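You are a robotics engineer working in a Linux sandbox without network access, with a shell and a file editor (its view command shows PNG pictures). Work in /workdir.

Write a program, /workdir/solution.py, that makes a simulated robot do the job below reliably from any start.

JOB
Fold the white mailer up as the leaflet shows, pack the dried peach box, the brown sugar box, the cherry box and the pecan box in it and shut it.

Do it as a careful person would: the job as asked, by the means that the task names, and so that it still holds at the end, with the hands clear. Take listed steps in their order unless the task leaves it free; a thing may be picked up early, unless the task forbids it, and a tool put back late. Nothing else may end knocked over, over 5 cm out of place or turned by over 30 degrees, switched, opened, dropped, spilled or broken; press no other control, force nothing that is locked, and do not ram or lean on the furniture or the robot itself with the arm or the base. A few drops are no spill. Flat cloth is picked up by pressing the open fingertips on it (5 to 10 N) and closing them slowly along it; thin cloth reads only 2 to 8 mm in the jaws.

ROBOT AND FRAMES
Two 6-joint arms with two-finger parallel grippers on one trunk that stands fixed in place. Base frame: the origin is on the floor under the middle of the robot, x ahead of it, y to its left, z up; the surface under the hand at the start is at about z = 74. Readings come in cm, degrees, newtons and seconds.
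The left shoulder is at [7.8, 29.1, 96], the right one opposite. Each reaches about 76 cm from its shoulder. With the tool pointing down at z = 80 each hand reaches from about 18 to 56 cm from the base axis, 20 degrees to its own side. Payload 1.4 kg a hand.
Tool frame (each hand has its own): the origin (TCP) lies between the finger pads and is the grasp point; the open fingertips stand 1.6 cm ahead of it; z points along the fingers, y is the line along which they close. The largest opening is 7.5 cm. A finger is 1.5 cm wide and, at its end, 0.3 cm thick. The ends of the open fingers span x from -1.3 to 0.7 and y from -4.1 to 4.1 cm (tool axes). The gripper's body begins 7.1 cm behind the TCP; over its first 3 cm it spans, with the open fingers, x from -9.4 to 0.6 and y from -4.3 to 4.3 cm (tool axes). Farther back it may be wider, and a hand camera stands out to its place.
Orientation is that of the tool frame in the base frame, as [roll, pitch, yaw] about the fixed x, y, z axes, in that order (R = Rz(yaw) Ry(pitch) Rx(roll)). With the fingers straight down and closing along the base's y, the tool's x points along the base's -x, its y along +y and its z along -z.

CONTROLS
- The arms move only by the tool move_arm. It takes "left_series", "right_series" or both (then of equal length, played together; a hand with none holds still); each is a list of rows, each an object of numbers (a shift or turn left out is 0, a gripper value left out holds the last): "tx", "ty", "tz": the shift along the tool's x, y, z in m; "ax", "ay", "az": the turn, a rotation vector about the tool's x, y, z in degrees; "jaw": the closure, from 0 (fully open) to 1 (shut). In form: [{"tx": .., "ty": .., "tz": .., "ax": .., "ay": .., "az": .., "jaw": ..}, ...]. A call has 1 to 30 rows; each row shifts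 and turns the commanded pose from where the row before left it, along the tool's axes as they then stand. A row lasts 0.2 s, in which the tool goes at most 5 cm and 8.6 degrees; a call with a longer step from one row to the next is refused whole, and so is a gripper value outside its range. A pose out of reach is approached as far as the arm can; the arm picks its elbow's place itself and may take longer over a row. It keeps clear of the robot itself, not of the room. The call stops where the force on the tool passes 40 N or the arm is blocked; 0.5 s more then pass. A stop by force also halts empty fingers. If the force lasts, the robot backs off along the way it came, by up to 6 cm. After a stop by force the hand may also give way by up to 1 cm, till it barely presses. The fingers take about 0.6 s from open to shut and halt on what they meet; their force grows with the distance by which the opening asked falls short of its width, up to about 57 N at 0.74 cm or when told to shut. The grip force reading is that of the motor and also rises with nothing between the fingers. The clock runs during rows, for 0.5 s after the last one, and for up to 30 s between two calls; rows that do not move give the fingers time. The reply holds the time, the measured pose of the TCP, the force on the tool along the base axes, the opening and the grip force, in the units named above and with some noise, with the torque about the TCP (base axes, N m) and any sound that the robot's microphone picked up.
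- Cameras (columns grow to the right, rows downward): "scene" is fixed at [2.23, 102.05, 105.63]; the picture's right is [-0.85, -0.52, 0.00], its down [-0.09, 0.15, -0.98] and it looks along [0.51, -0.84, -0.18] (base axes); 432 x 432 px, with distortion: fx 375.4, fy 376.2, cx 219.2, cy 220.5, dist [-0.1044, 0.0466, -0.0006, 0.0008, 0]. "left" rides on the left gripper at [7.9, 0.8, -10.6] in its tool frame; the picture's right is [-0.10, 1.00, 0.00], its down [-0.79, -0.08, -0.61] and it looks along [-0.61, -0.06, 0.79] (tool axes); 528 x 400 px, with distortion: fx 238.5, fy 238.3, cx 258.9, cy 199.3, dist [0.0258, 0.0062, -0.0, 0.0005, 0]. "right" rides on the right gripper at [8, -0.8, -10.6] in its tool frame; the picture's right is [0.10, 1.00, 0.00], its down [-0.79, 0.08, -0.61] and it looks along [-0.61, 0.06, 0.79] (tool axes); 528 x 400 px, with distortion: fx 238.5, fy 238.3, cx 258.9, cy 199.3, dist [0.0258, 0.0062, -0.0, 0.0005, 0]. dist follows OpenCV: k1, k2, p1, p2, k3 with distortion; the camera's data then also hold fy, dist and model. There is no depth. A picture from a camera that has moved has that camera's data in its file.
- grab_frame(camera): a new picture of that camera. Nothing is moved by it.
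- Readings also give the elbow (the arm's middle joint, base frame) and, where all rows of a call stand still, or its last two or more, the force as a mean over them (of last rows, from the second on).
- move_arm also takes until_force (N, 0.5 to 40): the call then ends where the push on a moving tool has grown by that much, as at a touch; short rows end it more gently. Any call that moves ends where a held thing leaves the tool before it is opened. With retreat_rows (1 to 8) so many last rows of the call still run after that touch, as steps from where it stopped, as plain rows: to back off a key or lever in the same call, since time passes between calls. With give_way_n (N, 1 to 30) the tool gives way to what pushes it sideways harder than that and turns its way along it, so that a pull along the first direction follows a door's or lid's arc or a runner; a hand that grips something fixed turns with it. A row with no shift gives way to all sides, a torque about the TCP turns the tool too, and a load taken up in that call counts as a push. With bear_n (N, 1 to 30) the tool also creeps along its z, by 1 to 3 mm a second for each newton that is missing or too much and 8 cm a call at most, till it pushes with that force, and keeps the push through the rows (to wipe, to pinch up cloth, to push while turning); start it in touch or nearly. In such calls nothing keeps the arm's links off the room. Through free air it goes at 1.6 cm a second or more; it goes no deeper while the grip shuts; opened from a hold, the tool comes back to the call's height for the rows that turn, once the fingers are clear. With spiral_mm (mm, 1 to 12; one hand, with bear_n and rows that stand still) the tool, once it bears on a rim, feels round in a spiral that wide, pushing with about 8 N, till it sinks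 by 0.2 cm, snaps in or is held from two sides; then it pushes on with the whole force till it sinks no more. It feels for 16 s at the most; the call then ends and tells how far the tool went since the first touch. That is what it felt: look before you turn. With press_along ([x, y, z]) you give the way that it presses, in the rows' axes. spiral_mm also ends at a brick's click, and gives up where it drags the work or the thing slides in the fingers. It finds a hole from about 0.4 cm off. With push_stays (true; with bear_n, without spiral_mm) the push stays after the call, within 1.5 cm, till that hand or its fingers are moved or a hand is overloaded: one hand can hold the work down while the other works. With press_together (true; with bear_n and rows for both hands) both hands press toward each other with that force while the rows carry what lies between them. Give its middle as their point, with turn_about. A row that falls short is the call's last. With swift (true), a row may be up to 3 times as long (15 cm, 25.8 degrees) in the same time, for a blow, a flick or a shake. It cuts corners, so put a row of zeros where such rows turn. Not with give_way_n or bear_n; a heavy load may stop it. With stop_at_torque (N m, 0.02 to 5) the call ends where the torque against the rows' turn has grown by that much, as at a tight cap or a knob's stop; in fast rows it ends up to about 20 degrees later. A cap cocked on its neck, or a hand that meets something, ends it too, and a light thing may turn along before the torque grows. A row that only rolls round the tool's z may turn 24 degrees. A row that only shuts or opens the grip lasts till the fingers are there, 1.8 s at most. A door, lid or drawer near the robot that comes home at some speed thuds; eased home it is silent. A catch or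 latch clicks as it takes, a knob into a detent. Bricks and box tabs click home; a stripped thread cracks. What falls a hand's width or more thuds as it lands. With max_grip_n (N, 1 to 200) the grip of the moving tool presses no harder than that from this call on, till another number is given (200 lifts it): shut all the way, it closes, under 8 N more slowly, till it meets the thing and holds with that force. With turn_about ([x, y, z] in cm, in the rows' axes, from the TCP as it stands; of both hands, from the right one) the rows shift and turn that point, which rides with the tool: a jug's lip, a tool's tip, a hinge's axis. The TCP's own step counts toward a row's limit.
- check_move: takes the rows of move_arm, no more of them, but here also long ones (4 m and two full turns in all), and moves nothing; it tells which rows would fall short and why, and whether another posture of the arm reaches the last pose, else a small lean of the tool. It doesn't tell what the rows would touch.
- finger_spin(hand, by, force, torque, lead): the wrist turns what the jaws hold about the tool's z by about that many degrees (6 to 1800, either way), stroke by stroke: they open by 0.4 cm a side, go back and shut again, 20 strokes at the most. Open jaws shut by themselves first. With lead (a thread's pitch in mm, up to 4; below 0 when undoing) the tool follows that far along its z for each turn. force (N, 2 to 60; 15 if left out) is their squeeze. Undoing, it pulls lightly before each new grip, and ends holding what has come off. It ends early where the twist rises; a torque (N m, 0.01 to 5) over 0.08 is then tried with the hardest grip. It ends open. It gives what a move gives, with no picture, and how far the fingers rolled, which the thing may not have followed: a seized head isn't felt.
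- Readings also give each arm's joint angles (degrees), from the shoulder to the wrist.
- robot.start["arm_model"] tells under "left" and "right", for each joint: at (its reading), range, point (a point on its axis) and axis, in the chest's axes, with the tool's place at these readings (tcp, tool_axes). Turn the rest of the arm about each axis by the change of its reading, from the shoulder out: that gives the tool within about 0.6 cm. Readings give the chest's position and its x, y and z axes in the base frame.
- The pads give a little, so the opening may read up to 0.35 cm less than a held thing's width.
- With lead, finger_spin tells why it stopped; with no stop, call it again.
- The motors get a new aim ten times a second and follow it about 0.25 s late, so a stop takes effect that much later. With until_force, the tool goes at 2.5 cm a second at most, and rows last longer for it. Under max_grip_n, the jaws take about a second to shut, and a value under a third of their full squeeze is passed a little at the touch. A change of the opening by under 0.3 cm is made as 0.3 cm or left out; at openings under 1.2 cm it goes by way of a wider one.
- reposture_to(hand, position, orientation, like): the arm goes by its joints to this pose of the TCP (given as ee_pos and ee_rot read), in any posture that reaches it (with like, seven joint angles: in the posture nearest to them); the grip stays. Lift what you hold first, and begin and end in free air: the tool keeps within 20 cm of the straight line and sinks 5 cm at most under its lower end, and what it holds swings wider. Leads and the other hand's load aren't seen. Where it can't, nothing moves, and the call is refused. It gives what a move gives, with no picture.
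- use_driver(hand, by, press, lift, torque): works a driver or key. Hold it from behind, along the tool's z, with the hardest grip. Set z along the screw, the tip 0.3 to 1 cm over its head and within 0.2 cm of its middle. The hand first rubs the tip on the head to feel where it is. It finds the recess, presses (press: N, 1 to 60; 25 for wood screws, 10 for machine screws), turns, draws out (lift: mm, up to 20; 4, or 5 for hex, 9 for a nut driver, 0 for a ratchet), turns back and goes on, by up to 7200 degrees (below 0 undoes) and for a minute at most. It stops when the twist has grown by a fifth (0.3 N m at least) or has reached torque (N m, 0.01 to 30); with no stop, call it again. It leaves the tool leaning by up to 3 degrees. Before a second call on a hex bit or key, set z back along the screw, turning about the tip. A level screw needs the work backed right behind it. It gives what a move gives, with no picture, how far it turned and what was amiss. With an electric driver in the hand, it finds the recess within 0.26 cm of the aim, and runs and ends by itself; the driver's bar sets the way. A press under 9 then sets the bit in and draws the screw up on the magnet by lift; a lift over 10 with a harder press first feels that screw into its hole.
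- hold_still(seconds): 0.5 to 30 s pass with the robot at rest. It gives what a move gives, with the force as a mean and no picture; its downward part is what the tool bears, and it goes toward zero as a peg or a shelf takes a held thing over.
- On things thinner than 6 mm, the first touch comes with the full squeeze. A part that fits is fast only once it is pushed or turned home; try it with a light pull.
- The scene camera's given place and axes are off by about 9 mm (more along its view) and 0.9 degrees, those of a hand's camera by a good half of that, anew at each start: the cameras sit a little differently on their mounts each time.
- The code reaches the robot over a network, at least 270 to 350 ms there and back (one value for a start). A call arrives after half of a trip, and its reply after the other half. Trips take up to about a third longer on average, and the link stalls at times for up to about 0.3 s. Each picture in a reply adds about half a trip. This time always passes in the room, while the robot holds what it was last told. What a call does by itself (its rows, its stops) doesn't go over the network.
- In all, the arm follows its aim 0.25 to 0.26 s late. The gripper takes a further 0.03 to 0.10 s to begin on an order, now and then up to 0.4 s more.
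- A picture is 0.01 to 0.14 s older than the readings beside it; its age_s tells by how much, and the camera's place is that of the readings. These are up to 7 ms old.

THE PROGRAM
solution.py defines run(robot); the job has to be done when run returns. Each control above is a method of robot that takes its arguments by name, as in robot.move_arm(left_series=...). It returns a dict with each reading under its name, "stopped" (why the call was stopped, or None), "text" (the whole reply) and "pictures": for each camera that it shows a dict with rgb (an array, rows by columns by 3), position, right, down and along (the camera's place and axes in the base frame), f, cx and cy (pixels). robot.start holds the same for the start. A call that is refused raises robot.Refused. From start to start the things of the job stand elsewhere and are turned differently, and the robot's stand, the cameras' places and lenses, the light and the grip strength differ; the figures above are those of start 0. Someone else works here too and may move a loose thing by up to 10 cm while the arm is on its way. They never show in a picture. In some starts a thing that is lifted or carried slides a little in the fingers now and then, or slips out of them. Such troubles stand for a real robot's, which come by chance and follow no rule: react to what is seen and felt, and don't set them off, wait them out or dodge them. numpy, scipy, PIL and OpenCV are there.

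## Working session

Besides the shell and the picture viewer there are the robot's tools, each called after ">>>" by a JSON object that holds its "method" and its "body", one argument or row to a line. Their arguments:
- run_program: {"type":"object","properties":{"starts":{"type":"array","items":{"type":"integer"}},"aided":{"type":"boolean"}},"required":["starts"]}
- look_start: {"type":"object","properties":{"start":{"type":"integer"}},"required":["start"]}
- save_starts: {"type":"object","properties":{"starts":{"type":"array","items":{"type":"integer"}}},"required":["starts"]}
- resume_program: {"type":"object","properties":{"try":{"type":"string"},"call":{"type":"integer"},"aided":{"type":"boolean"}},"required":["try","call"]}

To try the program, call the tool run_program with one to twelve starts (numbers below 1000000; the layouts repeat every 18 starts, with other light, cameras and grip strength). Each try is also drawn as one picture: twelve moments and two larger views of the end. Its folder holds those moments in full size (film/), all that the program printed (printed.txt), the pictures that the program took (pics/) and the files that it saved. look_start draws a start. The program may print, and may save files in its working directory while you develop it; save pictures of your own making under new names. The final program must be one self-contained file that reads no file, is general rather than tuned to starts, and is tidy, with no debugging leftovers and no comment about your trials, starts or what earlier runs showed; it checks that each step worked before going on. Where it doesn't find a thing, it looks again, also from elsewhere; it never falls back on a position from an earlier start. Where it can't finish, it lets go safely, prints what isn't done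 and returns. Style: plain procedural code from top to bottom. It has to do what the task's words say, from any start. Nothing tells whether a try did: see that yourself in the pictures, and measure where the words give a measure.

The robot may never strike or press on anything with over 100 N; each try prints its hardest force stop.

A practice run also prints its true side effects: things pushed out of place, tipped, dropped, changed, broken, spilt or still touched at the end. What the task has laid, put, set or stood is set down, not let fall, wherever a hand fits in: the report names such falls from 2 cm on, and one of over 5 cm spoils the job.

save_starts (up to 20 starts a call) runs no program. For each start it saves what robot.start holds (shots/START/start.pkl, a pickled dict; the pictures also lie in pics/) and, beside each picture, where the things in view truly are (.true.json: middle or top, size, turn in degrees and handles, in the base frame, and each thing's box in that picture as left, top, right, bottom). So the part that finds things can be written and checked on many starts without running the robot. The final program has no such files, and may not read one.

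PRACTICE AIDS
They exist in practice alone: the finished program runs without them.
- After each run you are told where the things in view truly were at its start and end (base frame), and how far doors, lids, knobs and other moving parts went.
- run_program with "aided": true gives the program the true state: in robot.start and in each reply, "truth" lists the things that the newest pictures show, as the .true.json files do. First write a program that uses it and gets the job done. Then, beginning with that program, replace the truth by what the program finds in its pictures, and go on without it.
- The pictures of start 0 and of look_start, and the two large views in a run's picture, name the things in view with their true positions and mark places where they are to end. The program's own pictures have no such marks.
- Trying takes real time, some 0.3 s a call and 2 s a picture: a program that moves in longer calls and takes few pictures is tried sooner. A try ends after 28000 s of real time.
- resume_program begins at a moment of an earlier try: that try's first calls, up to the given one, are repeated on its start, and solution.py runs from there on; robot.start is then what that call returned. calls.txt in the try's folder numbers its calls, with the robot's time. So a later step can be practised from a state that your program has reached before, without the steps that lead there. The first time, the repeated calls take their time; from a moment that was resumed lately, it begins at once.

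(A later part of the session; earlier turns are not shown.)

>>> {"method": "run_program", "body": {
  "starts": [75,76,77,78,79,80,81,82,83,84,85,86],
  "aided": false
}}

```text
start 75: the program ran to its end; ended at 1221 s after 868 calls; force stops 0; side effects: none; picture: runs/107_start75/film.png
truly, at the start (base frame, cm): white mailer middle [41.4, 12.7, 74.1], turned -93.0 degrees; dried peach box middle [43.8, 47.1, 75.2], turned -127.0 degrees; white mailer inside top [41.8, 12.7, 74.3], turned -93.0 degrees; brown sugar box middle [59.0, -24.7, 75.2], turned -115.0 degrees; cherry box middle [57.0, 33.0, 75.0], turned 15.0 degrees; pecan box middle [48.6, -16.8, 75.0], turned -150.0 degrees; white mailer left front ear middle [32.5, 25.5, 74.1], turned to -0.0 degrees (shut 90.0, open 0.0); white mailer left outer wall middle [42.2, 26.2, 74.1], turned to 0.0 degrees (shut 90.0, open 0.0); white mailer front wall middle [31.6, 13.2, 74.1], turned to 0.0 degrees (shut 90.0, open 0.0); white mailer left wall top middle [42.4, 30.1, 74.1], turned to 0.0 degrees (shut 90.0, open 0.0); white mailer left inner wall middle [42.6, 34.1, 74.1], turned to 0.0 degrees (shut 90.0, open 0.0); white mailer left back ear middle [51.8, 24.4, 74.1], turned to 0.0 degrees (shut 90.0, open 0.0); white mailer right front ear middle [31.0, 1.0, 74.1], turned to -0.0 degrees (shut 90.0, open 0.0); white mailer back wall middle [51.2, 12.1, 74.1], turned to -0.0 degrees (shut 90.0, open 0.0); white mailer right outer wall middle [40.6, -0.8, 74.1], turned to -0.0 degrees (shut 90.0, open 0.0); white mailer left lid wing middle [61.5, 23.0, 74.1], turned to 0.0 degrees (shut 90.0, open 0.0)
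truly, at the end (base frame, cm): white mailer left wall top middle [39.6, 9.8, 81.4], turned to 92.3 degrees (shut 90.0, open 0.0); white mailer right wall top middle [39.1, -9.3, 81.4], turned to 92.0 degrees (shut 90.0, open 0.0); white mailer left lid wing middle [39.7, 9.0, 78.5], turned to 89.2 degrees (shut 90.0, open 0.0); white mailer left outer wall middle [39.6, 10.1, 77.8], turned to 89.6 degrees (shut 90.0, open 0.0); white mailer left inner wall middle [39.6, 9.4, 77.8], turned to 87.2 degrees (shut 90.0, open 0.0); white mailer right lid wing middle [39.3, -8.5, 78.5], turned to 89.2 degrees (shut 90.0, open 0.0); white mailer right outer wall middle [39.1, -9.6, 77.8], turned to 89.6 degrees (shut 90.0, open 0.0); white mailer right inner wall middle [39.1, -8.9, 77.8], turned to 87.4 degrees (shut 90.0, open 0.0); white mailer lid middle [39.4, 0.2, 81.2], turned to 91.5 degrees (shut 90.0, open 0.0); white mailer back wall middle [45.5, 0.1, 77.8], turned to 90.7 degrees (shut 90.0, open 0.0); white mailer front wall middle [33.2, 0.4, 77.8], turned to 89.6 degrees (shut 90.0, open 0.0)
truly, parts that move: white mailer left front ear turns from 90 (shut) to 0 (open) degrees: -0 at the start, -74.5 to 163.3 on the way, 89.6 at the end; white mailer left outer wall turns from 90 (shut) to 0 (open) degrees: 0 at the start, 0 to 90.9 on the way, 89.6 at the end; white mailer front wall turns from 90 (shut) to 0 (open) degrees: 0 at the start, -0.1 to 160.3 on the way, 89.6 at the end; white mailer left wall top turns from 90 (shut) to 0 (open) degrees: 0 at the start, 0 to 95.9 on the way, 92.3 at the end; white mailer left inner wall turns from 90 (shut) to 0 (open) degrees: 0 at the start, 0 to 109.5 on the way, 87.2 at the end; white mailer left back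 ear turns from 90 (shut) to 0 (open) degrees: 0 at the start, -78.9 to 164.1 on the way, 89.6 at the end; white mailer right front ear turns from 90 (shut) to 0 (open) degrees: -0 at the start, -74.5 to 163.3 on the way, 89.6 at the end; white mailer back wall turns from 90 (shut) to 0 (open) degrees: -0 at the start, -0 to 161.9 on the way, 90.7 at the end
While trying to set the cherry box aside: the cherry box is not in the hand
The mailer is folded, packed and shut.

start 76: the program ran to its end; ended at 1235 s after 856 calls; force stops 0; side effects: none; picture: runs/107_start76/film.png
truly, at the start (base frame, cm): white mailer middle [35.0, 4.5, 74.1], turned -104.0 degrees; dried peach box middle [52.9, 28.7, 75.2], turned 97.0 degrees; white mailer inside top [35.4, 4.4, 74.3], turned -104.0 degrees; brown sugar box middle [48.5, -17.5, 75.2], turned -8.0 degrees; cherry box middle [50.8, 41.7, 75.0], turned 81.0 degrees; pecan box middle [63.7, -20.7, 75.0], turned 120.0 degrees; white mailer left front ear middle [28.6, 18.8, 74.1], turned to -0.0 degrees (shut 90.0, open 0.0); white mailer left wall top middle [39.3, 21.5, 74.2], turned to 0.0 degrees (shut 90.0, open 0.0); white mailer left outer wall middle [38.3, 17.6, 74.2], turned to 0.0 degrees (shut 90.0, open 0.0); white mailer left inner wall middle [40.2, 25.3, 74.2], turned to 0.0 degrees (shut 90.0, open 0.0); white mailer front wall middle [25.5, 6.9, 74.1], turned to 0.0 degrees (shut 90.0, open 0.0); white mailer left back ear middle [47.4, 14.1, 74.2], turned to 0.0 degrees (shut 90.0, open 0.0); white mailer back wall middle [44.5, 2.1, 74.2], turned to 0.0 degrees (shut 90.0, open 0.0); white mailer left lid wing middle [56.7, 10.9, 74.2], turned to 0.0 degrees (shut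 90.0, open 0.0); white mailer right inner wall middle [29.7, -16.2, 74.2], turned to 0.0 degrees (shut 90.0, open 0.0); white mailer right front ear middle [22.6, -5.0, 74.2], turned to 0.0 degrees (shut 90.0, open 0.0)
truly, at the end (base frame, cm): white mailer left wall top middle [40.0, 9.5, 81.4], turned to 91.9 degrees (shut 90.0, open 0.0); white mailer right wall top middle [39.7, -9.6, 81.4], turned to 92.8 degrees (shut 90.0, open 0.0); white mailer left lid wing middle [40.1, 8.7, 78.5], turned to 89.2 degrees (shut 90.0, open 0.0); white mailer right lid wing middle [39.9, -8.8, 78.5], turned to 89.2 degrees (shut 90.0, open 0.0); white mailer left outer wall middle [40.0, 9.8, 77.8], turned to 89.6 degrees (shut 90.0, open 0.0); white mailer left inner wall middle [40.0, 9.1, 77.8], turned to 87.5 degrees (shut 90.0, open 0.0); white mailer right outer wall middle [39.7, -9.9, 77.8], turned to 89.6 degrees (shut 90.0, open 0.0); white mailer right inner wall middle [39.7, -9.2, 77.8], turned to 86.7 degrees (shut 90.0, open 0.0); white mailer lid middle [39.9, -0.1, 81.2], turned to 91.5 degrees (shut 90.0, open 0.0); white mailer back wall middle [45.9, -0.2, 77.8], turned to 90.7 degrees (shut 90.0, open 0.0); white mailer tuck flap middle [34.0, 0.0, 77.7], turned to 88.1 degrees (shut 90.0, open 0.0); white mailer front wall middle [33.7, 0.0, 77.8], turned to 89.6 degrees (shut 90.0, open 0.0)
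truly, parts that move: white mailer left front ear turns from 90 (shut) to 0 (open) degrees: -0 at the start, -76 to 161.9 on the way, 89.6 at the end; white mailer left wall top turns from 90 (shut) to 0 (open) degrees: 0 at the start, 0 to 97.8 on the way, 91.9 at the end; white mailer left outer wall turns from 90 (shut) to 0 (open) degrees: 0 at the start, 0 to 90.7 on the way, 89.6 at the end; white mailer left inner wall turns from 90 (shut) to 0 (open) degrees: 0 at the start, 0 to 110.9 on the way, 87.5 at the end; white mailer front wall turns from 90 (shut) to 0 (open) degrees: 0 at the start, 0 to 160.7 on the way, 89.6 at the end; white mailer left back ear turns from 90 (shut) to 0 (open) degrees: 0 at the start, -78.9 to 164.4 on the way, 89.6 at the end; white mailer back wall turns from 90 (shut) to 0 (open) degrees: 0 at the start, 0 to 162 on the way, 90.7 at the end; white mailer left lid wing turns from 90 (shut) to 0 (open) degrees: 0 at the start, 0 to 89.7 on the way, 89.2 at the end
The mailer is folded, packed and shut.

start 77: the program ran to its end; ended at 1484 s after 1031 calls; force stops 0; side effects: none; picture: runs/107_start77/film.png
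truly, at the start (base frame, cm): white mailer middle [39.6, -4.9, 74.1], turned -103.0 degrees; dried peach box middle [57.0, 34.0, 75.2], turned 83.0 degrees; white mailer inside top [40.0, -5.0, 74.3], turned -103.0 degrees; brown sugar box middle [52.3, -26.9, 75.2], turned 175.0 degrees; cherry box middle [50.6, 23.7, 75.0], turned 6.0 degrees; pecan box middle [33.8, -37.4, 75.0], turned -101.0 degrees; white mailer right outer wall middle [36.6, -18.1, 74.1], turned to -0.0 degrees (shut 90.0, open 0.0); white mailer right wall top middle [35.7, -21.9, 74.1], turned to 0.0 degrees (shut 90.0, open 0.0); white mailer right inner wall middle [34.9, -25.8, 74.1], turned to 0.0 degrees (shut 90.0, open 0.0); white mailer right front ear middle [27.5, -14.7, 74.1], turned to -0.0 degrees (shut 90.0, open 0.0); white mailer right back ear middle [46.3, -19.0, 74.1], turned to 0.0 degrees (shut 90.0, open 0.0); white mailer left front ear middle [32.9, 9.2, 74.1], turned to -0.0 degrees (shut 90.0, open 0.0); white mailer front wall middle [30.1, -2.7, 74.1], turned to 0.0 degrees (shut 90.0, open 0.0); white mailer back wall middle [49.2, -7.1, 74.1], turned to -0.0 degrees (shut 90.0, open 0.0); white mailer left outer wall middle [42.6, 8.3, 74.1], turned to 0.0 degrees (shut 90.0, open 0.0); white mailer right lid wing middle [56.0, -20.4, 74.1], turned to 0.0 degrees (shut 90.0, open 0.0)
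truly, at the end (base frame, cm): white mailer right wall top middle [40.6, -9.8, 81.4], turned to 92.3 degrees (shut 90.0, open 0.0); white mailer left wall top middle [40.9, 9.3, 81.4], turned to 92.0 degrees (shut 90.0, open 0.0); white mailer right lid wing middle [40.7, -9.0, 78.5], turned to 89.2 degrees (shut 90.0, open 0.0); white mailer left lid wing middle [41.1, 8.5, 78.5], turned to 89.2 degrees (shut 90.0, open 0.0); white mailer right outer wall middle [40.6, -10.1, 77.8], turned to 89.6 degrees (shut 90.0, open 0.0); white mailer left outer wall middle [41.0, 9.6, 77.8], turned to 89.6 degrees (shut 90.0, open 0.0); white mailer right inner wall middle [40.6, -9.4, 77.8], turned to 87.1 degrees (shut 90.0, open 0.0); white mailer left inner wall middle [40.9, 8.9, 77.8], turned to 87.4 degrees (shut 90.0, open 0.0); white mailer lid middle [40.8, -0.3, 81.2], turned to 91.5 degrees (shut 90.0, open 0.0); white mailer back wall middle [46.9, -0.4, 77.8], turned to 90.7 degrees (shut 90.0, open 0.0); white mailer front wall middle [34.6, -0.1, 77.8], turned to 89.6 degrees (shut 90.0, open 0.0); mailer leaflet middle [76.5, 31.9, 87.3], turned -89.0 degrees
truly, parts that move: white mailer right outer wall turns from 90 (shut) to 0 (open) degrees: -0 at the start, -0.1 to 90.5 on the way, 89.6 at the end; white mailer right wall top turns from 90 (shut) to 0 (open) degrees: 0 at the start, 0 to 99.4 on the way, 92.3 at the end; white mailer right inner wall turns from 90 (shut) to 0 (open) degrees: 0 at the start, 0 to 111 on the way, 87.1 at the end; white mailer right front ear turns from 90 (shut) to 0 (open) degrees: -0 at the start, -75.7 to 164.2 on the way, 89.6 at the end; white mailer right back ear turns from 90 (shut) to 0 (open) degrees: 0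 at the start, -78.9 to 156.5 on the way, 89.6 at the end; white mailer left front ear turns from 90 (shut) to 0 (open) degrees: -0 at the start, -75.7 to 165.5 on the way, 89.6 at the end; white mailer front wall turns from 90 (shut) to 0 (open) degrees: 0 at the start, 0 to 160.6 on the way, 89.6 at the end; white mailer back wall turns from 90 (shut) to 0 (open) degrees: -0 at the start, -0 to 161.7 on the way, 90.7 at the end
While trying to set the brown sugar box aside: the brown sugar box is not in the hand
While trying to pack the brown sugar box: the brown sugar box is not in the hand
While trying to pack the cherry box: the cherry box is not in the hand
The mailer is folded, packed and shut.

start 78: the program ran to its end; ended at 1196 s after 846 calls; force stops 0; side effects: none; picture: runs/107_start78/film.png
truly, at the start (base frame, cm): white mailer middle [34.9, 3.4, 74.1], turned -72.0 degrees; dried peach box middle [46.0, 46.1, 75.2], turned 73.0 degrees; white mailer inside top [35.3, 3.6, 74.3], turned -72.0 degrees; brown sugar box middle [49.0, -23.8, 75.2], turned -106.0 degrees; cherry box middle [35.4, 35.2, 75.0], turned -123.0 degrees; pecan box middle [68.8, -11.2, 75.0], turned -26.0 degrees; white mailer right front ear middle [29.5, -11.2, 74.1], turned to -0.0 degrees (shut 90.0, open 0.0); white mailer left wall top middle [29.6, 20.1, 74.1], turned to 0.0 degrees (shut 90.0, open 0.0); white mailer left inner wall middle [28.3, 23.8, 74.1], turned to 0.0 degrees (shut 90.0, open 0.0); white mailer left outer wall middle [30.8, 16.3, 74.1], turned to 0.0 degrees (shut 90.0, open 0.0); white mailer right outer wall middle [39.0, -9.4, 74.1], turned to -0.0 degrees (shut 90.0, open 0.0); white mailer left back ear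 middle [40.4, 18.1, 74.1], turned to 0.0 degrees (shut 90.0, open 0.0); white mailer right wall top middle [40.3, -13.2, 74.1], turned to 0.0 degrees (shut 90.0, open 0.0); white mailer front wall middle [25.6, 0.5, 74.1], turned to 0.0 degrees (shut 90.0, open 0.0); white mailer right inner wall middle [41.5, -16.9, 74.1], turned to 0.0 degrees (shut 90.0, open 0.0); white mailer left front ear middle [21.9, 12.2, 74.1], turned to -0.0 degrees (shut 90.0, open 0.0)
truly, at the end (base frame, cm): white mailer right wall top middle [39.1, -9.8, 81.4], turned to 92.0 degrees (shut 90.0, open 0.0); white mailer left wall top middle [40.4, 9.2, 81.4], turned to 91.1 degrees (shut 90.0, open 0.0); white mailer right lid wing middle [39.3, -9.0, 78.5], turned to 89.2 degrees (shut 90.0, open 0.0); white mailer left lid wing middle [40.5, 8.4, 78.5], turned to 89.2 degrees (shut 90.0, open 0.0); white mailer right outer wall middle [39.1, -10.1, 77.8], turned to 89.6 degrees (shut 90.0, open 0.0); white mailer left outer wall middle [40.4, 9.5, 77.8], turned to 89.6 degrees (shut 90.0, open 0.0); white mailer right inner wall middle [39.1, -9.4, 77.8], turned to 87.4 degrees (shut 90.0, open 0.0); white mailer left inner wall middle [40.4, 8.8, 77.8], turned to 88.4 degrees (shut 90.0, open 0.0); white mailer lid middle [39.8, -0.3, 81.2], turned to 91.5 degrees (shut 90.0, open 0.0); white mailer back wall middle [45.8, -0.7, 77.8], turned to 90.7 degrees (shut 90.0, open 0.0); white mailer front wall middle [33.6, 0.1, 77.8], turned to 89.5 degrees (shut 90.0, open 0.0)
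truly, parts that move: white mailer right front ear turns from 90 (shut) to 0 (open) degrees: -0 at the start, -75.3 to 165.8 on the way, 89.6 at the end; white mailer left wall top turns from 90 (shut) to 0 (open) degrees: 0 at the start, 0 to 97.8 on the way, 91.1 at the end; white mailer left inner wall turns from 90 (shut) to 0 (open) degrees: 0 at the start, 0 to 106.1 on the way, 88.4 at the end; white mailer left outer wall turns from 90 (shut) to 0 (open) degrees: 0 at the start, 0 to 90.6 on the way, 89.6 at the end; white mailer right outer wall turns from 90 (shut) to 0 (open) degrees: -0 at the start, -0.1 to 90.4 on the way, 89.6 at the end; white mailer left back ear turns from 90 (shut) to 0 (open) degrees: 0 at the start, -78.9 to 160.8 on the way, 89.6 at the end; white mailer right wall top turns from 90 (shut) to 0 (open) degrees: 0 at the start, 0 to 99.8 on the way, 92 at the end; white mailer front wall turns from 90 (shut) to 0 (open) degrees: 0 at the start, 0 to 160.5 on the way, 89.5 at the end
The mailer is folded, packed and shut.

start 79: the program ran to its end; ended at 1277 s after 854 calls; force stops 0; side effects: none; picture: runs/107_start79/film.png
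truly, at the start (base frame, cm): white mailer middle [29.0, -5.1, 74.1], turned -77.0 degrees; dried peach box middle [38.4, 25.6, 75.2], turned -87.0 degrees; white mailer inside top [29.4, -5.0, 74.3], turned -77.0 degrees; brown sugar box middle [38.9, -36.5, 75.2], turned 67.0 degrees; cherry box middle [55.5, 19.7, 75.0], turned -116.0 degrees; pecan box middle [53.0, -33.4, 75.0], turned 111.0 degrees; white mailer left outer wall middle [26.0, 8.1, 74.1], turned to 0.0 degrees (shut 90.0, open 0.0); white mailer left wall top middle [25.1, 11.9, 74.1], turned to 0.0 degrees (shut 90.0, open 0.0); white mailer left front ear middle [16.8, 4.7, 74.1], turned to -0.0 degrees (shut 90.0, open 0.0); white mailer left back ear middle [35.7, 9.0, 74.1], turned to 0.0 degrees (shut 90.0, open 0.0); white mailer left inner wall middle [24.3, 15.8, 74.1], turned to 0.0 degrees (shut 90.0, open 0.0); white mailer front wall middle [19.5, -7.3, 74.1], turned to 0.0 degrees (shut 90.0, open 0.0); white mailer back wall middle [38.6, -2.9, 74.1], turned to -0.0 degrees (shut 90.0, open 0.0); white mailer right outer wall middle [32.0, -18.3, 74.1], turned to -0.0 degrees (shut 90.0, open 0.0); white mailer right wall top middle [32.8, -22.2, 74.1], turned to 0.0 degrees (shut 90.0, open 0.0); white mailer right front ear middle [22.3, -19.2, 74.1], turned to -0.0 degrees (shut 90.0, open 0.0)
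truly, at the end (base frame, cm): white mailer left wall top middle [38.8, 9.3, 81.4], turned to 92.2 degrees (shut 90.0, open 0.0); white mailer right wall top middle [38.6, -9.8, 81.4], turned to 92.4 degrees (shut 90.0, open 0.0); white mailer left lid wing middle [38.9, 8.5, 78.5], turned to 89.2 degrees (shut 90.0, open 0.0); white mailer right lid wing middle [38.7, -9.0, 78.5], turned to 89.2 degrees (shut 90.0, open 0.0); white mailer left outer wall middle [38.8, 9.6, 77.8], turned to 89.6 degrees (shut 90.0, open 0.0); white mailer right outer wall middle [38.6, -10.1, 77.8], turned to 89.6 degrees (shut 90.0, open 0.0); white mailer left inner wall middle [38.8, 8.9, 77.8], turned to 87.2 degrees (shut 90.0, open 0.0); white mailer right inner wall middle [38.6, -9.4, 77.8], turned to 87.1 degrees (shut 90.0, open 0.0); white mailer lid middle [38.7, -0.2, 81.2], turned to 91.5 degrees (shut 90.0, open 0.0); white mailer back wall middle [44.8, -0.3, 77.8], turned to 90.7 degrees (shut 90.0, open 0.0); white mailer front wall middle [32.5, -0.2, 77.8], turned to 89.5 degrees (shut 90.0, open 0.0); mailer leaflet middle [70.4, 24.9, 87.3], turned -90.0 degrees
truly, parts that move: white mailer left outer wall turns from 90 (shut) to 0 (open) degrees: 0 at the start, 0 to 90.5 on the way, 89.6 at the end; white mailer left wall top turns from 90 (shut) to 0 (open) degrees: 0 at the start, 0 to 98.8 on the way, 92.2 at the end; white mailer left front ear turns from 90 (shut) to 0 (open) degrees: -0 at the start, -76.5 to 165.1 on the way, 89.6 at the end; white mailer left back ear turns from 90 (shut) to 0 (open) degrees: 0 at the start, -78.9 to 164.5 on the way, 89.6 at the end; white mailer left inner wall turns from 90 (shut) to 0 (open) degrees: 0 at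 the start, 0 to 109.8 on the way, 87.2 at the end; white mailer front wall turns from 90 (shut) to 0 (open) degrees: 0 at the start, 0 to 160.9 on the way, 89.5 at the end; white mailer back wall turns from 90 (shut) to 0 (open) degrees: -0 at the start, -0 to 161.9 on the way, 90.7 at the end; white mailer right outer wall turns from 90 (shut) to 0 (open) degrees: -0 at the start, -0.5 to 90.4 on the way, 89.6 at the end
The mailer is folded, packed and shut.

start 80: the program ran to its end; ended at 1255 s after 856 calls; force stops 0; side effects: none; picture: runs/107_start80/film.png
truly, at the start (base frame, cm): white mailer middle [32.7, 4.1, 74.1], turned -80.0 degrees; dried peach box middle [43.3, 41.8, 75.2], turned -15.0 degrees; white mailer inside top [33.1, 4.2, 74.3], turned -80.0 degrees; brown sugar box middle [66.3, -23.3, 75.2], turned -114.0 degrees; cherry box middle [50.4, 32.1, 75.0], turned 45.0 degrees; pecan box middle [53.8, -26.1, 75.0], turned 8.0 degrees; white mailer left back ear middle [40.0, 17.9, 74.1], turned to 0.0 degrees (shut 90.0, open 0.0); white mailer left inner wall middle [28.9, 25.2, 74.1], turned to 0.0 degrees (shut 90.0, open 0.0); white mailer left wall top middle [29.6, 21.4, 74.1], turned to 0.0 degrees (shut 90.0, open 0.0); white mailer left outer wall middle [30.3, 17.4, 74.1], turned to 0.0 degrees (shut 90.0, open 0.0); white mailer left lid wing middle [49.8, 18.8, 74.1], turned to 0.0 degrees (shut 90.0, open 0.0); white mailer back wall middle [42.3, 5.8, 74.1], turned to -0.0 degrees (shut 90.0, open 0.0); white mailer left front ear middle [21.0, 14.5, 74.1], turned to -0.0 degrees (shut 90.0, open 0.0); white mailer lid middle [51.8, 7.5, 74.1], turned to -0.0 degrees (shut 90.0, open 0.0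); white mailer front wall middle [23.0, 2.4, 74.1], turned to 0.0 degrees (shut 90.0, open 0.0); white mailer tuck flap middle [60.9, 9.1, 74.1], turned to -0.0 degrees (shut 90.0, open 0.0)
truly, at the end (base frame, cm): white mailer left wall top middle [38.5, 9.7, 81.4], turned to 91.8 degrees (shut 90.0, open 0.0); white mailer right wall top middle [38.6, -9.3, 81.4], turned to 92.2 degrees (shut 90.0, open 0.0); white mailer left lid wing middle [38.7, 8.9, 78.5], turned to 89.2 degrees (shut 90.0, open 0.0); white mailer right lid wing middle [38.7, -8.5, 78.5], turned to 89.2 degrees (shut 90.0, open 0.0); white mailer left outer wall middle [38.5, 10.1, 77.8], turned to 89.6 degrees (shut 90.0, open 0.0); white mailer left inner wall middle [38.5, 9.3, 77.8], turned to 87.6 degrees (shut 90.0, open 0.0); white mailer right outer wall middle [38.6, -9.6, 77.8], turned to 89.6 degrees (shut 90.0, open 0.0); white mailer right inner wall middle [38.6, -8.9, 77.8], turned to 87.2 degrees (shut 90.0, open 0.0); white mailer lid middle [38.6, 0.2, 81.2], turned to 91.5 degrees (shut 90.0, open 0.0); white mailer back wall middle [44.7, 0.2, 77.8], turned to 90.7 degrees (shut 90.0, open 0.0); white mailer front wall middle [32.4, 0.2, 77.8], turned to 89.6 degrees (shut 90.0, open 0.0)
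truly, parts that move: white mailer left back ear turns from 90 (shut) to 0 (open) degrees: 0 at the start, -78.9 to 163.8 on the way, 89.6 at the end; white mailer left inner wall turns from 90 (shut) to 0 (open) degrees: 0 at the start, 0 to 110.1 on the way, 87.6 at the end; white mailer left wall top turns from 90 (shut) to 0 (open) degrees: 0 at the start, 0 to 98.5 on the way, 91.8 at the end; white mailer left outer wall turns from 90 (shut) to 0 (open) degrees: 0 at the start, 0 to 90.6 on the way, 89.6 at the end; white mailer left lid wing turns from 90 (shut) to 0 (open) degrees: 0 at the start, 0 to 89.3 on the way, 89.2 at the end; white mailer back wall turns from 90 (shut) to 0 (open) degrees: -0 at the start, -0 to 161.8 on the way, 90.7 at the end; white mailer left front ear turns from 90 (shut) to 0 (open) degrees: -0 at the start, -75.1 to 164.2 on the way, 89.5 at the end; white mailer lid turns from 90 (shut) to 0 (open) degrees: -0 at the start, -89.7 to 91.5 on the way, 91.5 at the end
The mailer is folded, packed and shut.

start 81: the program ran to its end; ended at 1336 s after 884 calls; force stops 0; side effects: none; picture: runs/107_start81/film.png
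truly, at the start (base frame, cm): white mailer middle [32.7, -8.9, 74.1], turned -96.0 degrees; dried peach box middle [49.9, 15.7, 75.2], turned -158.0 degrees; white mailer inside top [33.1, -9.0, 74.3], turned -96.0 degrees; brown sugar box middle [58.2, -31.2, 75.2], turned -18.0 degrees; cherry box middle [38.1, 25.1, 75.0], turned 136.0 degrees; pecan box middle [53.8, -42.3, 75.0], turned -35.0 degrees; white mailer left front ear middle [24.4, 4.3, 74.1], turned to -0.0 degrees (shut 90.0, open 0.0); white mailer right outer wall middle [31.3, -22.3, 74.1], turned to -0.0 degrees (shut 90.0, open 0.0); white mailer right back ear middle [41.1, -22.1, 74.1], turned to 0.0 degrees (shut 90.0, open 0.0); white mailer left outer wall middle [34.1, 4.5, 74.1], turned to 0.0 degrees (shut 90.0, open 0.0); white mailer right wall top middle [30.9, -26.3, 74.1], turned to 0.0 degrees (shut 90.0, open 0.0); white mailer left wall top middle [34.5, 8.5, 74.1], turned to 0.0 degrees (shut 90.0, open 0.0); white mailer left inner wall middle [35.0, 12.4, 74.1], turned to 0.0 degrees (shut 90.0, open 0.0); white mailer back wall middle [42.5, -9.9, 74.1], turned to -0.0 degrees (shut 90.0, open 0.0); white mailer right inner wall middle [30.5, -30.2, 74.1], turned to 0.0 degrees (shut 90.0, open 0.0); white mailer right front ear middle [21.8, -20.1, 74.1], turned to -0.0 degrees (shut 90.0, open 0.0)
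truly, at the end (base frame, cm): white mailer right wall top middle [38.4, -8.9, 81.4], turned to 92.2 degrees (shut 90.0, open 0.0); white mailer left wall top middle [38.6, 10.2, 81.4], turned to 91.9 degrees (shut 90.0, open 0.0); white mailer right lid wing middle [38.5, -8.1, 78.5], turned to 89.2 degrees (shut 90.0, open 0.0); white mailer left lid wing middle [38.8, 9.4, 78.5], turned to 89.2 degrees (shut 90.0, open 0.0); white mailer right outer wall middle [38.4, -9.2, 77.8], turned to 89.6 degrees (shut 90.0, open 0.0); white mailer left outer wall middle [38.6, 10.5, 77.8], turned to 89.6 degrees (shut 90.0, open 0.0); white mailer right inner wall middle [38.4, -8.5, 77.8], turned to 87.2 degrees (shut 90.0, open 0.0); white mailer left inner wall middle [38.6, 9.8, 77.8], turned to 87.6 degrees (shut 90.0, open 0.0); white mailer lid middle [38.6, 0.7, 81.2], turned to 91.5 degrees (shut 90.0, open 0.0); white mailer back wall middle [44.6, 0.6, 77.8], turned to 90.7 degrees (shut 90.0, open 0.0); white mailer front wall middle [32.3, 0.7, 77.8], turned to 89.6 degrees (shut 90.0, open 0.0); mailer leaflet middle [75.0, 25.0, 87.3], turned -89.0 degrees
truly, parts that move: white mailer left front ear turns from 90 (shut) to 0 (open) degrees: -0 at the start, -76.8 to 167.8 on the way, 89.6 at the end; white mailer right outer wall turns from 90 (shut) to 0 (open) degrees: -0 at the start, -0.6 to 90.4 on the way, 89.6 at the end; white mailer right back ear turns from 90 (shut) to 0 (open) degrees: 0 at the start, -78.9 to 152 on the way, 89.6 at the end; white mailer left outer wall turns from 90 (shut) to 0 (open) degrees: 0 at the start, 0 to 90.8 on the way, 89.6 at the end; white mailer right wall top turns from 90 (shut) to 0 (open) degrees: 0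 at the start, 0 to 99.8 on the way, 92.2 at the end; white mailer left wall top turns from 90 (shut) to 0 (open) degrees: 0 at the start, 0 to 97.4 on the way, 91.9 at the end; white mailer left inner wall turns from 90 (shut) to 0 (open) degrees: 0 at the start, 0 to 111.1 on the way, 87.6 at the end; white mailer back wall turns from 90 (shut) to 0 (open) degrees: -0 at the start, -0 to 162 on the way, 90.7 at the end
The mailer is folded, packed and shut.

start 82: the program ran to its end; ended at 1332 s after 874 calls; force stops 2, the hardest at 54 N; side effects: none; picture: runs/107_start82/film.png
truly, at the start (base frame, cm): white mailer middle [31.8, 10.4, 74.1], turned -90.0 degrees; dried peach box middle [43.3, 41.5, 75.2], turned -77.0 degrees; white mailer inside top [32.2, 10.4, 74.3], turned -90.0 degrees; brown sugar box middle [41.1, -27.2, 75.2], turned 154.0 degrees; cherry box middle [52.4, 31.4, 75.0], turned 131.0 degrees; pecan box middle [45.3, -17.7, 75.0], turned -161.0 degrees; white mailer right wall top middle [31.9, -7.1, 74.1], turned to 0.0 degrees (shut 90.0, open 0.0); white mailer right outer wall middle [31.8, -3.1, 74.1], turned to -0.0 degrees (shut 90.0, open 0.0); white mailer right front ear middle [22.2, -1.9, 74.1], turned to -0.0 degrees (shut 90.0, open 0.0); white mailer right inner wall middle [31.9, -11.0, 74.1], turned to 0.0 degrees (shut 90.0, open 0.0); white mailer right back ear middle [41.5, -1.8, 74.1], turned to 0.0 degrees (shut 90.0, open 0.0); white mailer front wall middle [22.0, 10.4, 74.1], turned to 0.0 degrees (shut 90.0, open 0.0); white mailer back wall middle [41.6, 10.4, 74.1], turned to -0.0 degrees (shut 90.0, open 0.0); white mailer right lid wing middle [51.3, -1.0, 74.1], turned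 to 0.0 degrees (shut 90.0, open 0.0); white mailer left inner wall middle [31.7, 31.8, 74.1], turned to 0.0 degrees (shut 90.0, open 0.0); white mailer left front ear middle [22.1, 22.6, 74.1], turned to -0.0 degrees (shut 90.0, open 0.0)
truly, at the end (base frame, cm): white mailer middle [40.2, 0.0, 74.1], turned -101.0 degrees; dried peach box middle [43.3, 41.5, 75.2], turned -77.0 degrees; white mailer inside top [40.6, -0.1, 74.3], turned -101.0 degrees; brown sugar box middle [47.0, -38.4, 75.2], turned 179.0 degrees; cherry box middle [33.3, 48.0, 75.0], turned -179.0 degrees; pecan box middle [35.7, -40.8, 75.0], turned 178.0 degrees; white mailer left inner wall middle [43.1, 14.9, 80.8], turned to 54.9 degrees (shut 90.0, open 0.0); white mailer right inner wall middle [38.2, -10.4, 82.0], turned to 64.0 degrees (shut 90.0, open 0.0); white mailer right wall top middle [37.5, -13.8, 80.4], turned to 41.0 degrees (shut 90.0, open 0.0); white mailer left lid wing middle [55.7, 8.5, 84.2], turned to 21.4 degrees (shut 90.0, open 0.0); white mailer right lid wing middle [51.7, -13.9, 83.2], turned to -0.4 degrees (shut 90.0, open 0.0); white mailer left front ear middle [37.9, 11.2, 78.2], turned to 68.6 degrees (shut 90.0, open 0.0); white mailer left wall top middle [43.4, 16.4, 77.3], turned to 39.3 degrees (shut 90.0, open 0.0); white mailer left back ear middle [47.4, 10.0, 78.2], turned to 52.4 degrees (shut 90.0, open 0.0); white mailer right back ear middle [42.8, -10.5, 78.3], turned to 83.8 degrees (shut 90.0, open 0.0); white mailer right outer wall middle [37.9, -11.7, 77.1], turned to 54.3 degrees (shut 90.0, open 0.0)
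truly, parts that move: white mailer right wall top turns from 90 (shut) to 0 (open) degrees: 0 at the start, 0 to 75.4 on the way, 41 at the end; white mailer right outer wall turns from 90 (shut) to 0 (open) degrees: -0 at the start, -0 to 95.9 on the way, 54.3 at the end; white mailer right front ear turns from 90 (shut) to 0 (open) degrees: -0 at the start, -76.9 to 168.5 on the way, 93.6 at the end; white mailer right inner wall turns from 90 (shut) to 0 (open) degrees: 0 at the start, 0 to 112.9 on the way, 64 at the end; white mailer right back ear turns from 90 (shut) to 0 (open) degrees: 0 at the start, -78.9 to 145.9 on the way, 83.8 at the end; white mailer front wall turns from 90 (shut) to 0 (open) degrees: 0 at the start, 0 to 161 on the way, 86.5 at the end; white mailer back wall turns from 90 (shut) to 0 (open) degrees: -0 at the start, -0 to 162 on the way, 72.9 at the end; white mailer right lid wing turns from 90 (shut) to 0 (open) degrees: 0 at the start, -0.8 to 0.1 on the way, -0.4 at the end
While trying to lock the left wall: the pictures show that it has not worked
While trying to fold the right ears in: the pictures show that it has not worked
While trying to lock the right wall: a finger has landed on something
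While trying to lock the right wall: stopped in row 15 (left hand): the force on the tool passed its limit at 40 N (the readings are from after the stop); the commanded pose is now the measured one
While trying to lock the right wall: the pictures show that it has not worked
While trying to lock the right wall: a finger has landed on something
While trying to lock the right wall: stopped in row 15 (left hand): the force on the tool passed its limit at 54 N (the readings are from after the stop); the commanded pose is now the measured one
Stopped: failed to lock the right wall. Not done: fold the mailer, pack the boxes, shut the mailer.

start 83: the program ran to its end; ended at 1271 s after 870 calls; force stops 0; side effects: none; picture: runs/107_start83/film.png
truly, at the start (base frame, cm): white mailer middle [37.9, -6.5, 74.1], turned -96.0 degrees; dried peach box middle [35.7, 30.9, 75.2], turned 167.0 degrees; white mailer inside top [38.3, -6.5, 74.3], turned -96.0 degrees; brown sugar box middle [53.1, -36.9, 75.2], turned -61.0 degrees; cherry box middle [50.0, 30.2, 75.0], turned -112.0 degrees; pecan box middle [53.4, -27.7, 75.0], turned -7.0 degrees; white mailer left front ear middle [29.4, 6.7, 74.1], turned to -0.0 degrees (shut 90.0, open 0.0); white mailer left wall top middle [39.6, 10.9, 74.1], turned to 0.0 degrees (shut 90.0, open 0.0); white mailer left inner wall middle [39.9, 14.8, 74.1], turned to 0.0 degrees (shut 90.0, open 0.0); white mailer left outer wall middle [39.2, 7.0, 74.1], turned to 0.0 degrees (shut 90.0, open 0.0); white mailer front wall middle [28.1, -5.5, 74.1], turned to 0.0 degrees (shut 90.0, open 0.0); white mailer left back ear middle [48.7, 4.8, 74.1], turned to 0.0 degrees (shut 90.0, open 0.0); white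 mailer right inner wall middle [35.8, -27.8, 74.1], turned to 0.0 degrees (shut 90.0, open 0.0); white mailer back wall middle [47.6, -7.4, 74.1], turned to -0.0 degrees (shut 90.0, open 0.0); white mailer left lid wing middle [58.3, 3.0, 74.1], turned to 0.0 degrees (shut 90.0, open 0.0); white mailer right wall top middle [36.2, -23.9, 74.1], turned to 0.0 degrees (shut 90.0, open 0.0)
truly, at the end (base frame, cm): white mailer left wall top middle [39.7, 9.3, 81.4], turned to 91.9 degrees (shut 90.0, open 0.0); white mailer right wall top middle [39.4, -9.7, 81.4], turned to 92.6 degrees (shut 90.0, open 0.0); white mailer left lid wing middle [39.8, 8.5, 78.5], turned to 89.2 degrees (shut 90.0, open 0.0); white mailer right lid wing middle [39.6, -9.0, 78.5], turned to 89.2 degrees (shut 90.0, open 0.0); white mailer left outer wall middle [39.7, 9.6, 77.8], turned to 89.6 degrees (shut 90.0, open 0.0); white mailer left inner wall middle [39.7, 8.9, 77.8], turned to 87.5 degrees (shut 90.0, open 0.0); white mailer right outer wall middle [39.4, -10.1, 77.8], turned to 89.6 degrees (shut 90.0, open 0.0); white mailer right inner wall middle [39.4, -9.3, 77.8], turned to 86.9 degrees (shut 90.0, open 0.0); white mailer lid middle [39.6, -0.2, 81.2], turned to 91.5 degrees (shut 90.0, open 0.0); white mailer back wall middle [45.6, -0.3, 77.8], turned to 90.8 degrees (shut 90.0, open 0.0); white mailer front wall middle [33.4, -0.1, 77.8], turned to 89.6 degrees (shut 90.0, open 0.0); mailer leaflet middle [70.2, 30.4, 87.3], turned -88.0 degrees
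truly, parts that move: white mailer left front ear turns from 90 (shut) to 0 (open) degrees: -0 at the start, -76.1 to 162.6 on the way, 89.5 at the end; white mailer left wall top turns from 90 (shut) to 0 (open) degrees: 0 at the start, 0 to 97.3 on the way, 91.9 at the end; white mailer left inner wall turns from 90 (shut) to 0 (open) degrees: 0 at the start, 0 to 109.8 on the way, 87.5 at the end; white mailer left outer wall turns from 90 (shut) to 0 (open) degrees: 0 at the start, 0 to 90.8 on the way, 89.6 at the end; white mailer front wall turns from 90 (shut) to 0 (open) degrees: 0 at the start, 0 to 160.7 on the way, 89.6 at the end; white mailer left back ear turns from 90 (shut) to 0 (open) degrees: 0 at the start, -78.9 to 162.2 on the way, 89.6 at the end; white mailer right inner wall turns from 90 (shut) to 0 (open) degrees: 0 at the start, 0 to 108.8 on the way, 86.9 at the end; white mailer back wall turns from 90 (shut) to 0 (open) degrees: -0 at the start, -0 to 161.9 on the way, 90.8 at the end
The mailer is folded, packed and shut.

start 84: the program ran to its end; ended at 1285 s after 866 calls; force stops 0; side effects: none; picture: runs/107_start84/film.png
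truly, at the start (base frame, cm): white mailer middle [28.5, -0.4, 74.1], turned -83.0 degrees; dried peach box middle [40.9, 26.1, 75.2], turned -95.0 degrees; white mailer inside top [28.9, -0.3, 74.3], turned -83.0 degrees; brown sugar box middle [57.8, -30.4, 75.2], turned 121.0 degrees; cherry box middle [48.6, 24.5, 75.0], turned -95.0 degrees; pecan box middle [48.3, -19.5, 75.0], turned 106.0 degrees; white mailer right wall top middle [30.5, -17.7, 74.1], turned to 0.0 degrees (shut 90.0, open 0.0); white mailer right inner wall middle [31.0, -21.6, 74.1], turned to 0.0 degrees (shut 90.0, open 0.0); white mailer right outer wall middle [30.0, -13.8, 74.1], turned to -0.0 degrees (shut 90.0, open 0.0); white mailer right back ear middle [39.5, -11.4, 74.1], turned to 0.0 degrees (shut 90.0, open 0.0); white mailer left outer wall middle [26.9, 13.0, 74.1], turned to 0.0 degrees (shut 90.0, open 0.0); white mailer left wall top middle [26.4, 17.0, 74.1], turned to 0.0 degrees (shut 90.0, open 0.0); white mailer right lid wing middle [49.1, -9.5, 74.1], turned to 0.0 degrees (shut 90.0, open 0.0); white mailer left back ear middle [36.6, 12.9, 74.1], turned to 0.0 degrees (shut 90.0, open 0.0); white mailer right front ear middle [20.3, -13.7, 74.1], turned to -0.0 degrees (shut 90.0, open 0.0); white mailer left inner wall middle [26.0, 20.9, 74.1], turned to 0.0 degrees (shut 90.0, open 0.0)
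truly, at the end (base frame, cm): white mailer right wall top middle [39.4, -9.3, 81.4], turned to 92.7 degrees (shut 90.0, open 0.0); white mailer left wall top middle [40.8, 9.7, 81.4], turned to 91.9 degrees (shut 90.0, open 0.0); white mailer right lid wing middle [39.6, -8.5, 78.5], turned to 89.2 degrees (shut 90.0, open 0.0); white mailer left lid wing middle [40.9, 8.9, 78.5], turned to 89.2 degrees (shut 90.0, open 0.0); white mailer right outer wall middle [39.3, -9.6, 77.8], turned to 89.6 degrees (shut 90.0, open 0.0); white mailer left outer wall middle [40.8, 10.0, 77.8], turned to 89.6 degrees (shut 90.0, open 0.0); white mailer right inner wall middle [39.4, -8.9, 77.8], turned to 86.8 degrees (shut 90.0, open 0.0); white mailer left inner wall middle [40.8, 9.3, 77.8], turned to 87.5 degrees (shut 90.0, open 0.0); white mailer lid middle [40.1, 0.2, 81.2], turned to 91.5 degrees (shut 90.0, open 0.0); white mailer back wall middle [46.2, -0.3, 77.8], turned to 90.7 degrees (shut 90.0, open 0.0); white mailer front wall middle [33.9, 0.7, 77.8], turned to 89.6 degrees (shut 90.0, open 0.0); mailer leaflet middle [69.6, 28.6, 87.3], turned -90.0 degrees
truly, parts that move: white mailer right wall top turns from 90 (shut) to 0 (open) degrees: 0 at the start, 0 to 99.6 on the way, 92.7 at the end; white mailer right inner wall turns from 90 (shut) to 0 (open) degrees: 0 at the start, 0 to 103.3 on the way, 86.8 at the end; white mailer right outer wall turns from 90 (shut) to 0 (open) degrees: -0 at the start, -0.5 to 90.4 on the way, 89.6 at the end; white mailer right back ear turns from 90 (shut) to 0 (open) degrees: 0 at the start, -78.9 to 154.4 on the way, 89.6 at the end; white mailer left outer wall turns from 90 (shut) to 0 (open) degrees: 0 at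 the start, 0 to 90.6 on the way, 89.6 at the end; white mailer left wall top turns from 90 (shut) to 0 (open) degrees: 0 at the start, 0 to 98 on the way, 91.9 at the end; white mailer right lid wing turns from 90 (shut) to 0 (open) degrees: 0 at the start, 0 to 96 on the way, 89.2 at the end; white mailer left back ear turns from 90 (shut) to 0 (open) degrees: 0 at the start, -78.9 to 163.6 on the way, 89.6 at the end
The mailer is folded, packed and shut.

start 85: the program ran to its end; ended at 1340 s after 904 calls; force stops 0; side effects: none; picture: runs/107_start85/film.png
truly, at the start (base frame, cm): white mailer middle [36.2, 9.8, 74.1], turned -94.0 degrees; dried peach box middle [45.8, 40.7, 75.2], turned 174.0 degrees; white mailer inside top [36.6, 9.8, 74.3], turned -94.0 degrees; brown sugar box middle [47.0, -27.4, 75.2], turned 78.0 degrees; cherry box middle [55.0, 30.3, 75.0], turned -29.0 degrees; pecan box middle [68.8, -14.5, 75.0], turned 10.0 degrees; white mailer left outer wall middle [37.1, 23.3, 74.1], turned to 0.0 degrees (shut 90.0, open 0.0); white mailer left front ear middle [27.3, 22.7, 74.1], turned to -0.0 degrees (shut 90.0, open 0.0); white mailer left wall top middle [37.3, 27.3, 74.1], turned to 0.0 degrees (shut 90.0, open 0.0); white mailer front wall middle [26.4, 10.5, 74.1], turned to 0.0 degrees (shut 90.0, open 0.0); white mailer left inner wall middle [37.6, 31.2, 74.1], turned to 0.0 degrees (shut 90.0, open 0.0); white mailer left back ear middle [46.6, 21.4, 74.1], turned to 0.0 degrees (shut 90.0, open 0.0); white mailer back wall middle [45.9, 9.2, 74.1], turned to -0.0 degrees (shut 90.0, open 0.0); white mailer left lid wing middle [56.3, 19.9, 74.1], turned to 0.0 degrees (shut 90.0, open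 0.0); white mailer right front ear middle [25.7, -1.8, 74.1], turned to -0.0 degrees (shut 90.0, open 0.0); white mailer right outer wall middle [35.2, -3.6, 74.1], turned to -0.0 degrees (shut 90.0, open 0.0)
truly, at the end (base frame, cm): white mailer left wall top middle [39.2, 9.3, 81.4], turned to 91.6 degrees (shut 90.0, open 0.0); white mailer right wall top middle [38.7, -9.7, 81.4], turned to 91.9 degrees (shut 90.0, open 0.0); white mailer left lid wing middle [39.3, 8.5, 78.5], turned to 89.2 degrees (shut 90.0, open 0.0); white mailer right lid wing middle [38.9, -8.9, 78.5], turned to 89.2 degrees (shut 90.0, open 0.0); white mailer left outer wall middle [39.2, 9.6, 77.8], turned to 89.6 degrees (shut 90.0, open 0.0); white mailer right outer wall middle [38.7, -10.1, 77.8], turned to 89.6 degrees (shut 90.0, open 0.0); white mailer left inner wall middle [39.2, 8.9, 77.8], turned to 87.8 degrees (shut 90.0, open 0.0); white mailer right inner wall middle [38.7, -9.3, 77.8], turned to 87.5 degrees (shut 90.0, open 0.0); white mailer lid middle [39.0, -0.2, 81.2], turned to 91.5 degrees (shut 90.0, open 0.0); white mailer front wall middle [32.8, -0.1, 77.8], turned to 89.6 degrees (shut 90.0, open 0.0); white mailer back wall middle [45.1, -0.3, 77.8], turned to 90.7 degrees (shut 90.0, open 0.0)
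truly, parts that move: white mailer left outer wall turns from 90 (shut) to 0 (open) degrees: 0 at the start, -0.3 to 91.3 on the way, 89.6 at the end; white mailer left front ear turns from 90 (shut) to 0 (open) degrees: -0 at the start, -77.6 to 168.2 on the way, 89.6 at the end; white mailer left wall top turns from 90 (shut) to 0 (open) degrees: 0 at the start, 0 to 94.1 on the way, 91.6 at the end; white mailer front wall turns from 90 (shut) to 0 (open) degrees: 0 at the start, 0 to 161.2 on the way, 89.6 at the end; white mailer left inner wall turns from 90 (shut) to 0 (open) degrees: 0 at the start, 0 to 110.6 on the way, 87.8 at the end; white mailer left back ear turns from 90 (shut) to 0 (open) degrees: 0 at the start, -78.9 to 162.9 on the way, 89.6 at the end; white mailer back wall turns from 90 (shut) to 0 (open) degrees: -0 at the start, -0 to 162 on the way, 90.7 at the end; white mailer left lid wing turns from 90 (shut) to 0 (open) degrees: 0 at the start, 0 to 90.1 on the way, 89.2 at the end
While trying to fold the right ears in: right hand out of reach, approached as far as the arm can: row 8 (row 8: the arm would meet the robot's body; short by 0.5 cm and 1.0 degrees)
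The mailer is folded, packed and shut.

start 86: the program ran to its end; ended at 1188 s after 784 calls; force stops 0; side effects: none; picture: runs/107_start86/film.png
truly, at the start (base frame, cm): white mailer middle [26.9, 5.1, 74.1], turned -94.0 degrees; dried peach box middle [36.9, 40.5, 75.2], turned 111.0 degrees; white mailer inside top [27.3, 5.1, 74.3], turned -94.0 degrees; brown sugar box middle [49.3, -42.6, 75.2], turned 169.0 degrees; cherry box middle [48.5, 40.4, 75.0], turned 4.0 degrees; pecan box middle [48.1, -20.8, 75.0], turned -94.0 degrees; white mailer left back ear middle [37.5, 16.6, 74.1], turned to 0.0 degrees (shut 90.0, open 0.0); white mailer left wall top middle [28.2, 22.6, 74.1], turned to 0.0 degrees (shut 90.0, open 0.0); white mailer left outer wall middle [27.9, 18.6, 74.1], turned to 0.0 degrees (shut 90.0, open 0.0); white mailer left inner wall middle [28.5, 26.5, 74.1], turned to 0.0 degrees (shut 90.0, open 0.0); white mailer left lid wing middle [47.2, 15.1, 74.1], turned to 0.0 degrees (shut 90.0, open 0.0); white mailer left front ear middle [18.2, 18.1, 74.1], turned to -0.0 degrees (shut 90.0, open 0.0); white mailer back wall middle [36.7, 4.4, 74.1], turned to -0.0 degrees (shut 90.0, open 0.0); white mailer lid middle [46.3, 3.7, 74.1], turned to -0.0 degrees (shut 90.0, open 0.0); white mailer front wall middle [17.2, 5.9, 74.1], turned to 0.0 degrees (shut 90.0, open 0.0); white mailer right inner wall middle [25.3, -16.2, 74.1], turned to 0.0 degrees (shut 90.0, open 0.0)
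truly, at the end (base frame, cm): white mailer right wall top middle [39.1, -10.2, 81.4], turned to 92.8 degrees (shut 90.0, open 0.0); white mailer left wall top middle [39.4, 8.8, 81.4], turned to 92.9 degrees (shut 90.0, open 0.0); white mailer right lid wing middle [39.3, -9.4, 78.5], turned to 89.2 degrees (shut 90.0, open 0.0); white mailer left lid wing middle [39.6, 8.0, 78.5], turned to 89.2 degrees (shut 90.0, open 0.0); white mailer right outer wall middle [39.1, -10.6, 77.8], turned to 89.6 degrees (shut 90.0, open 0.0); white mailer left outer wall middle [39.4, 9.1, 77.8], turned to 89.6 degrees (shut 90.0, open 0.0); white mailer right inner wall middle [39.1, -9.8, 77.8], turned to 86.6 degrees (shut 90.0, open 0.0); white mailer left inner wall middle [39.4, 8.4, 77.8], turned to 86.6 degrees (shut 90.0, open 0.0); white mailer lid middle [39.3, -0.7, 81.2], turned to 91.4 degrees (shut 90.0, open 0.0); white mailer front wall middle [33.1, -0.6, 77.8], turned to 89.5 degrees (shut 90.0, open 0.0); white mailer back wall middle [45.4, -0.8, 77.8], turned to 90.8 degrees (shut 90.0, open 0.0); mailer leaflet middle [70.2, 39.2, 87.3], turned -89.0 degrees
truly, parts that move: white mailer left back ear turns from 90 (shut) to 0 (open) degrees: 0 at the start, -78.9 to 164.6 on the way, 89.6 at the end; white mailer left wall top turns from 90 (shut) to 0 (open) degrees: 0 at the start, 0 to 97.3 on the way, 92.9 at the end; white mailer left outer wall turns from 90 (shut) to 0 (open) degrees: 0 at the start, 0 to 90.7 on the way, 89.6 at the end; white mailer left inner wall turns from 90 (shut) to 0 (open) degrees: 0 at the start, 0 to 110.9 on the way, 86.6 at the end; white mailer left lid wing turns from 90 (shut) to 0 (open) degrees: 0 at the start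, 0 to 90.5 on the way, 89.2 at the end; white mailer left front ear turns from 90 (shut) to 0 (open) degrees: -0 at the start, -77 to 166.2 on the way, 89.6 at the end; white mailer back wall turns from 90 (shut) to 0 (open) degrees: -0 at the start, -0 to 162 on the way, 90.8 at the end; white mailer lid turns from 90 (shut) to 0 (open) degrees: -0 at the start, -90.3 to 91.4 on the way, 91.4 at the end
The mailer is folded, packed and shut.
```

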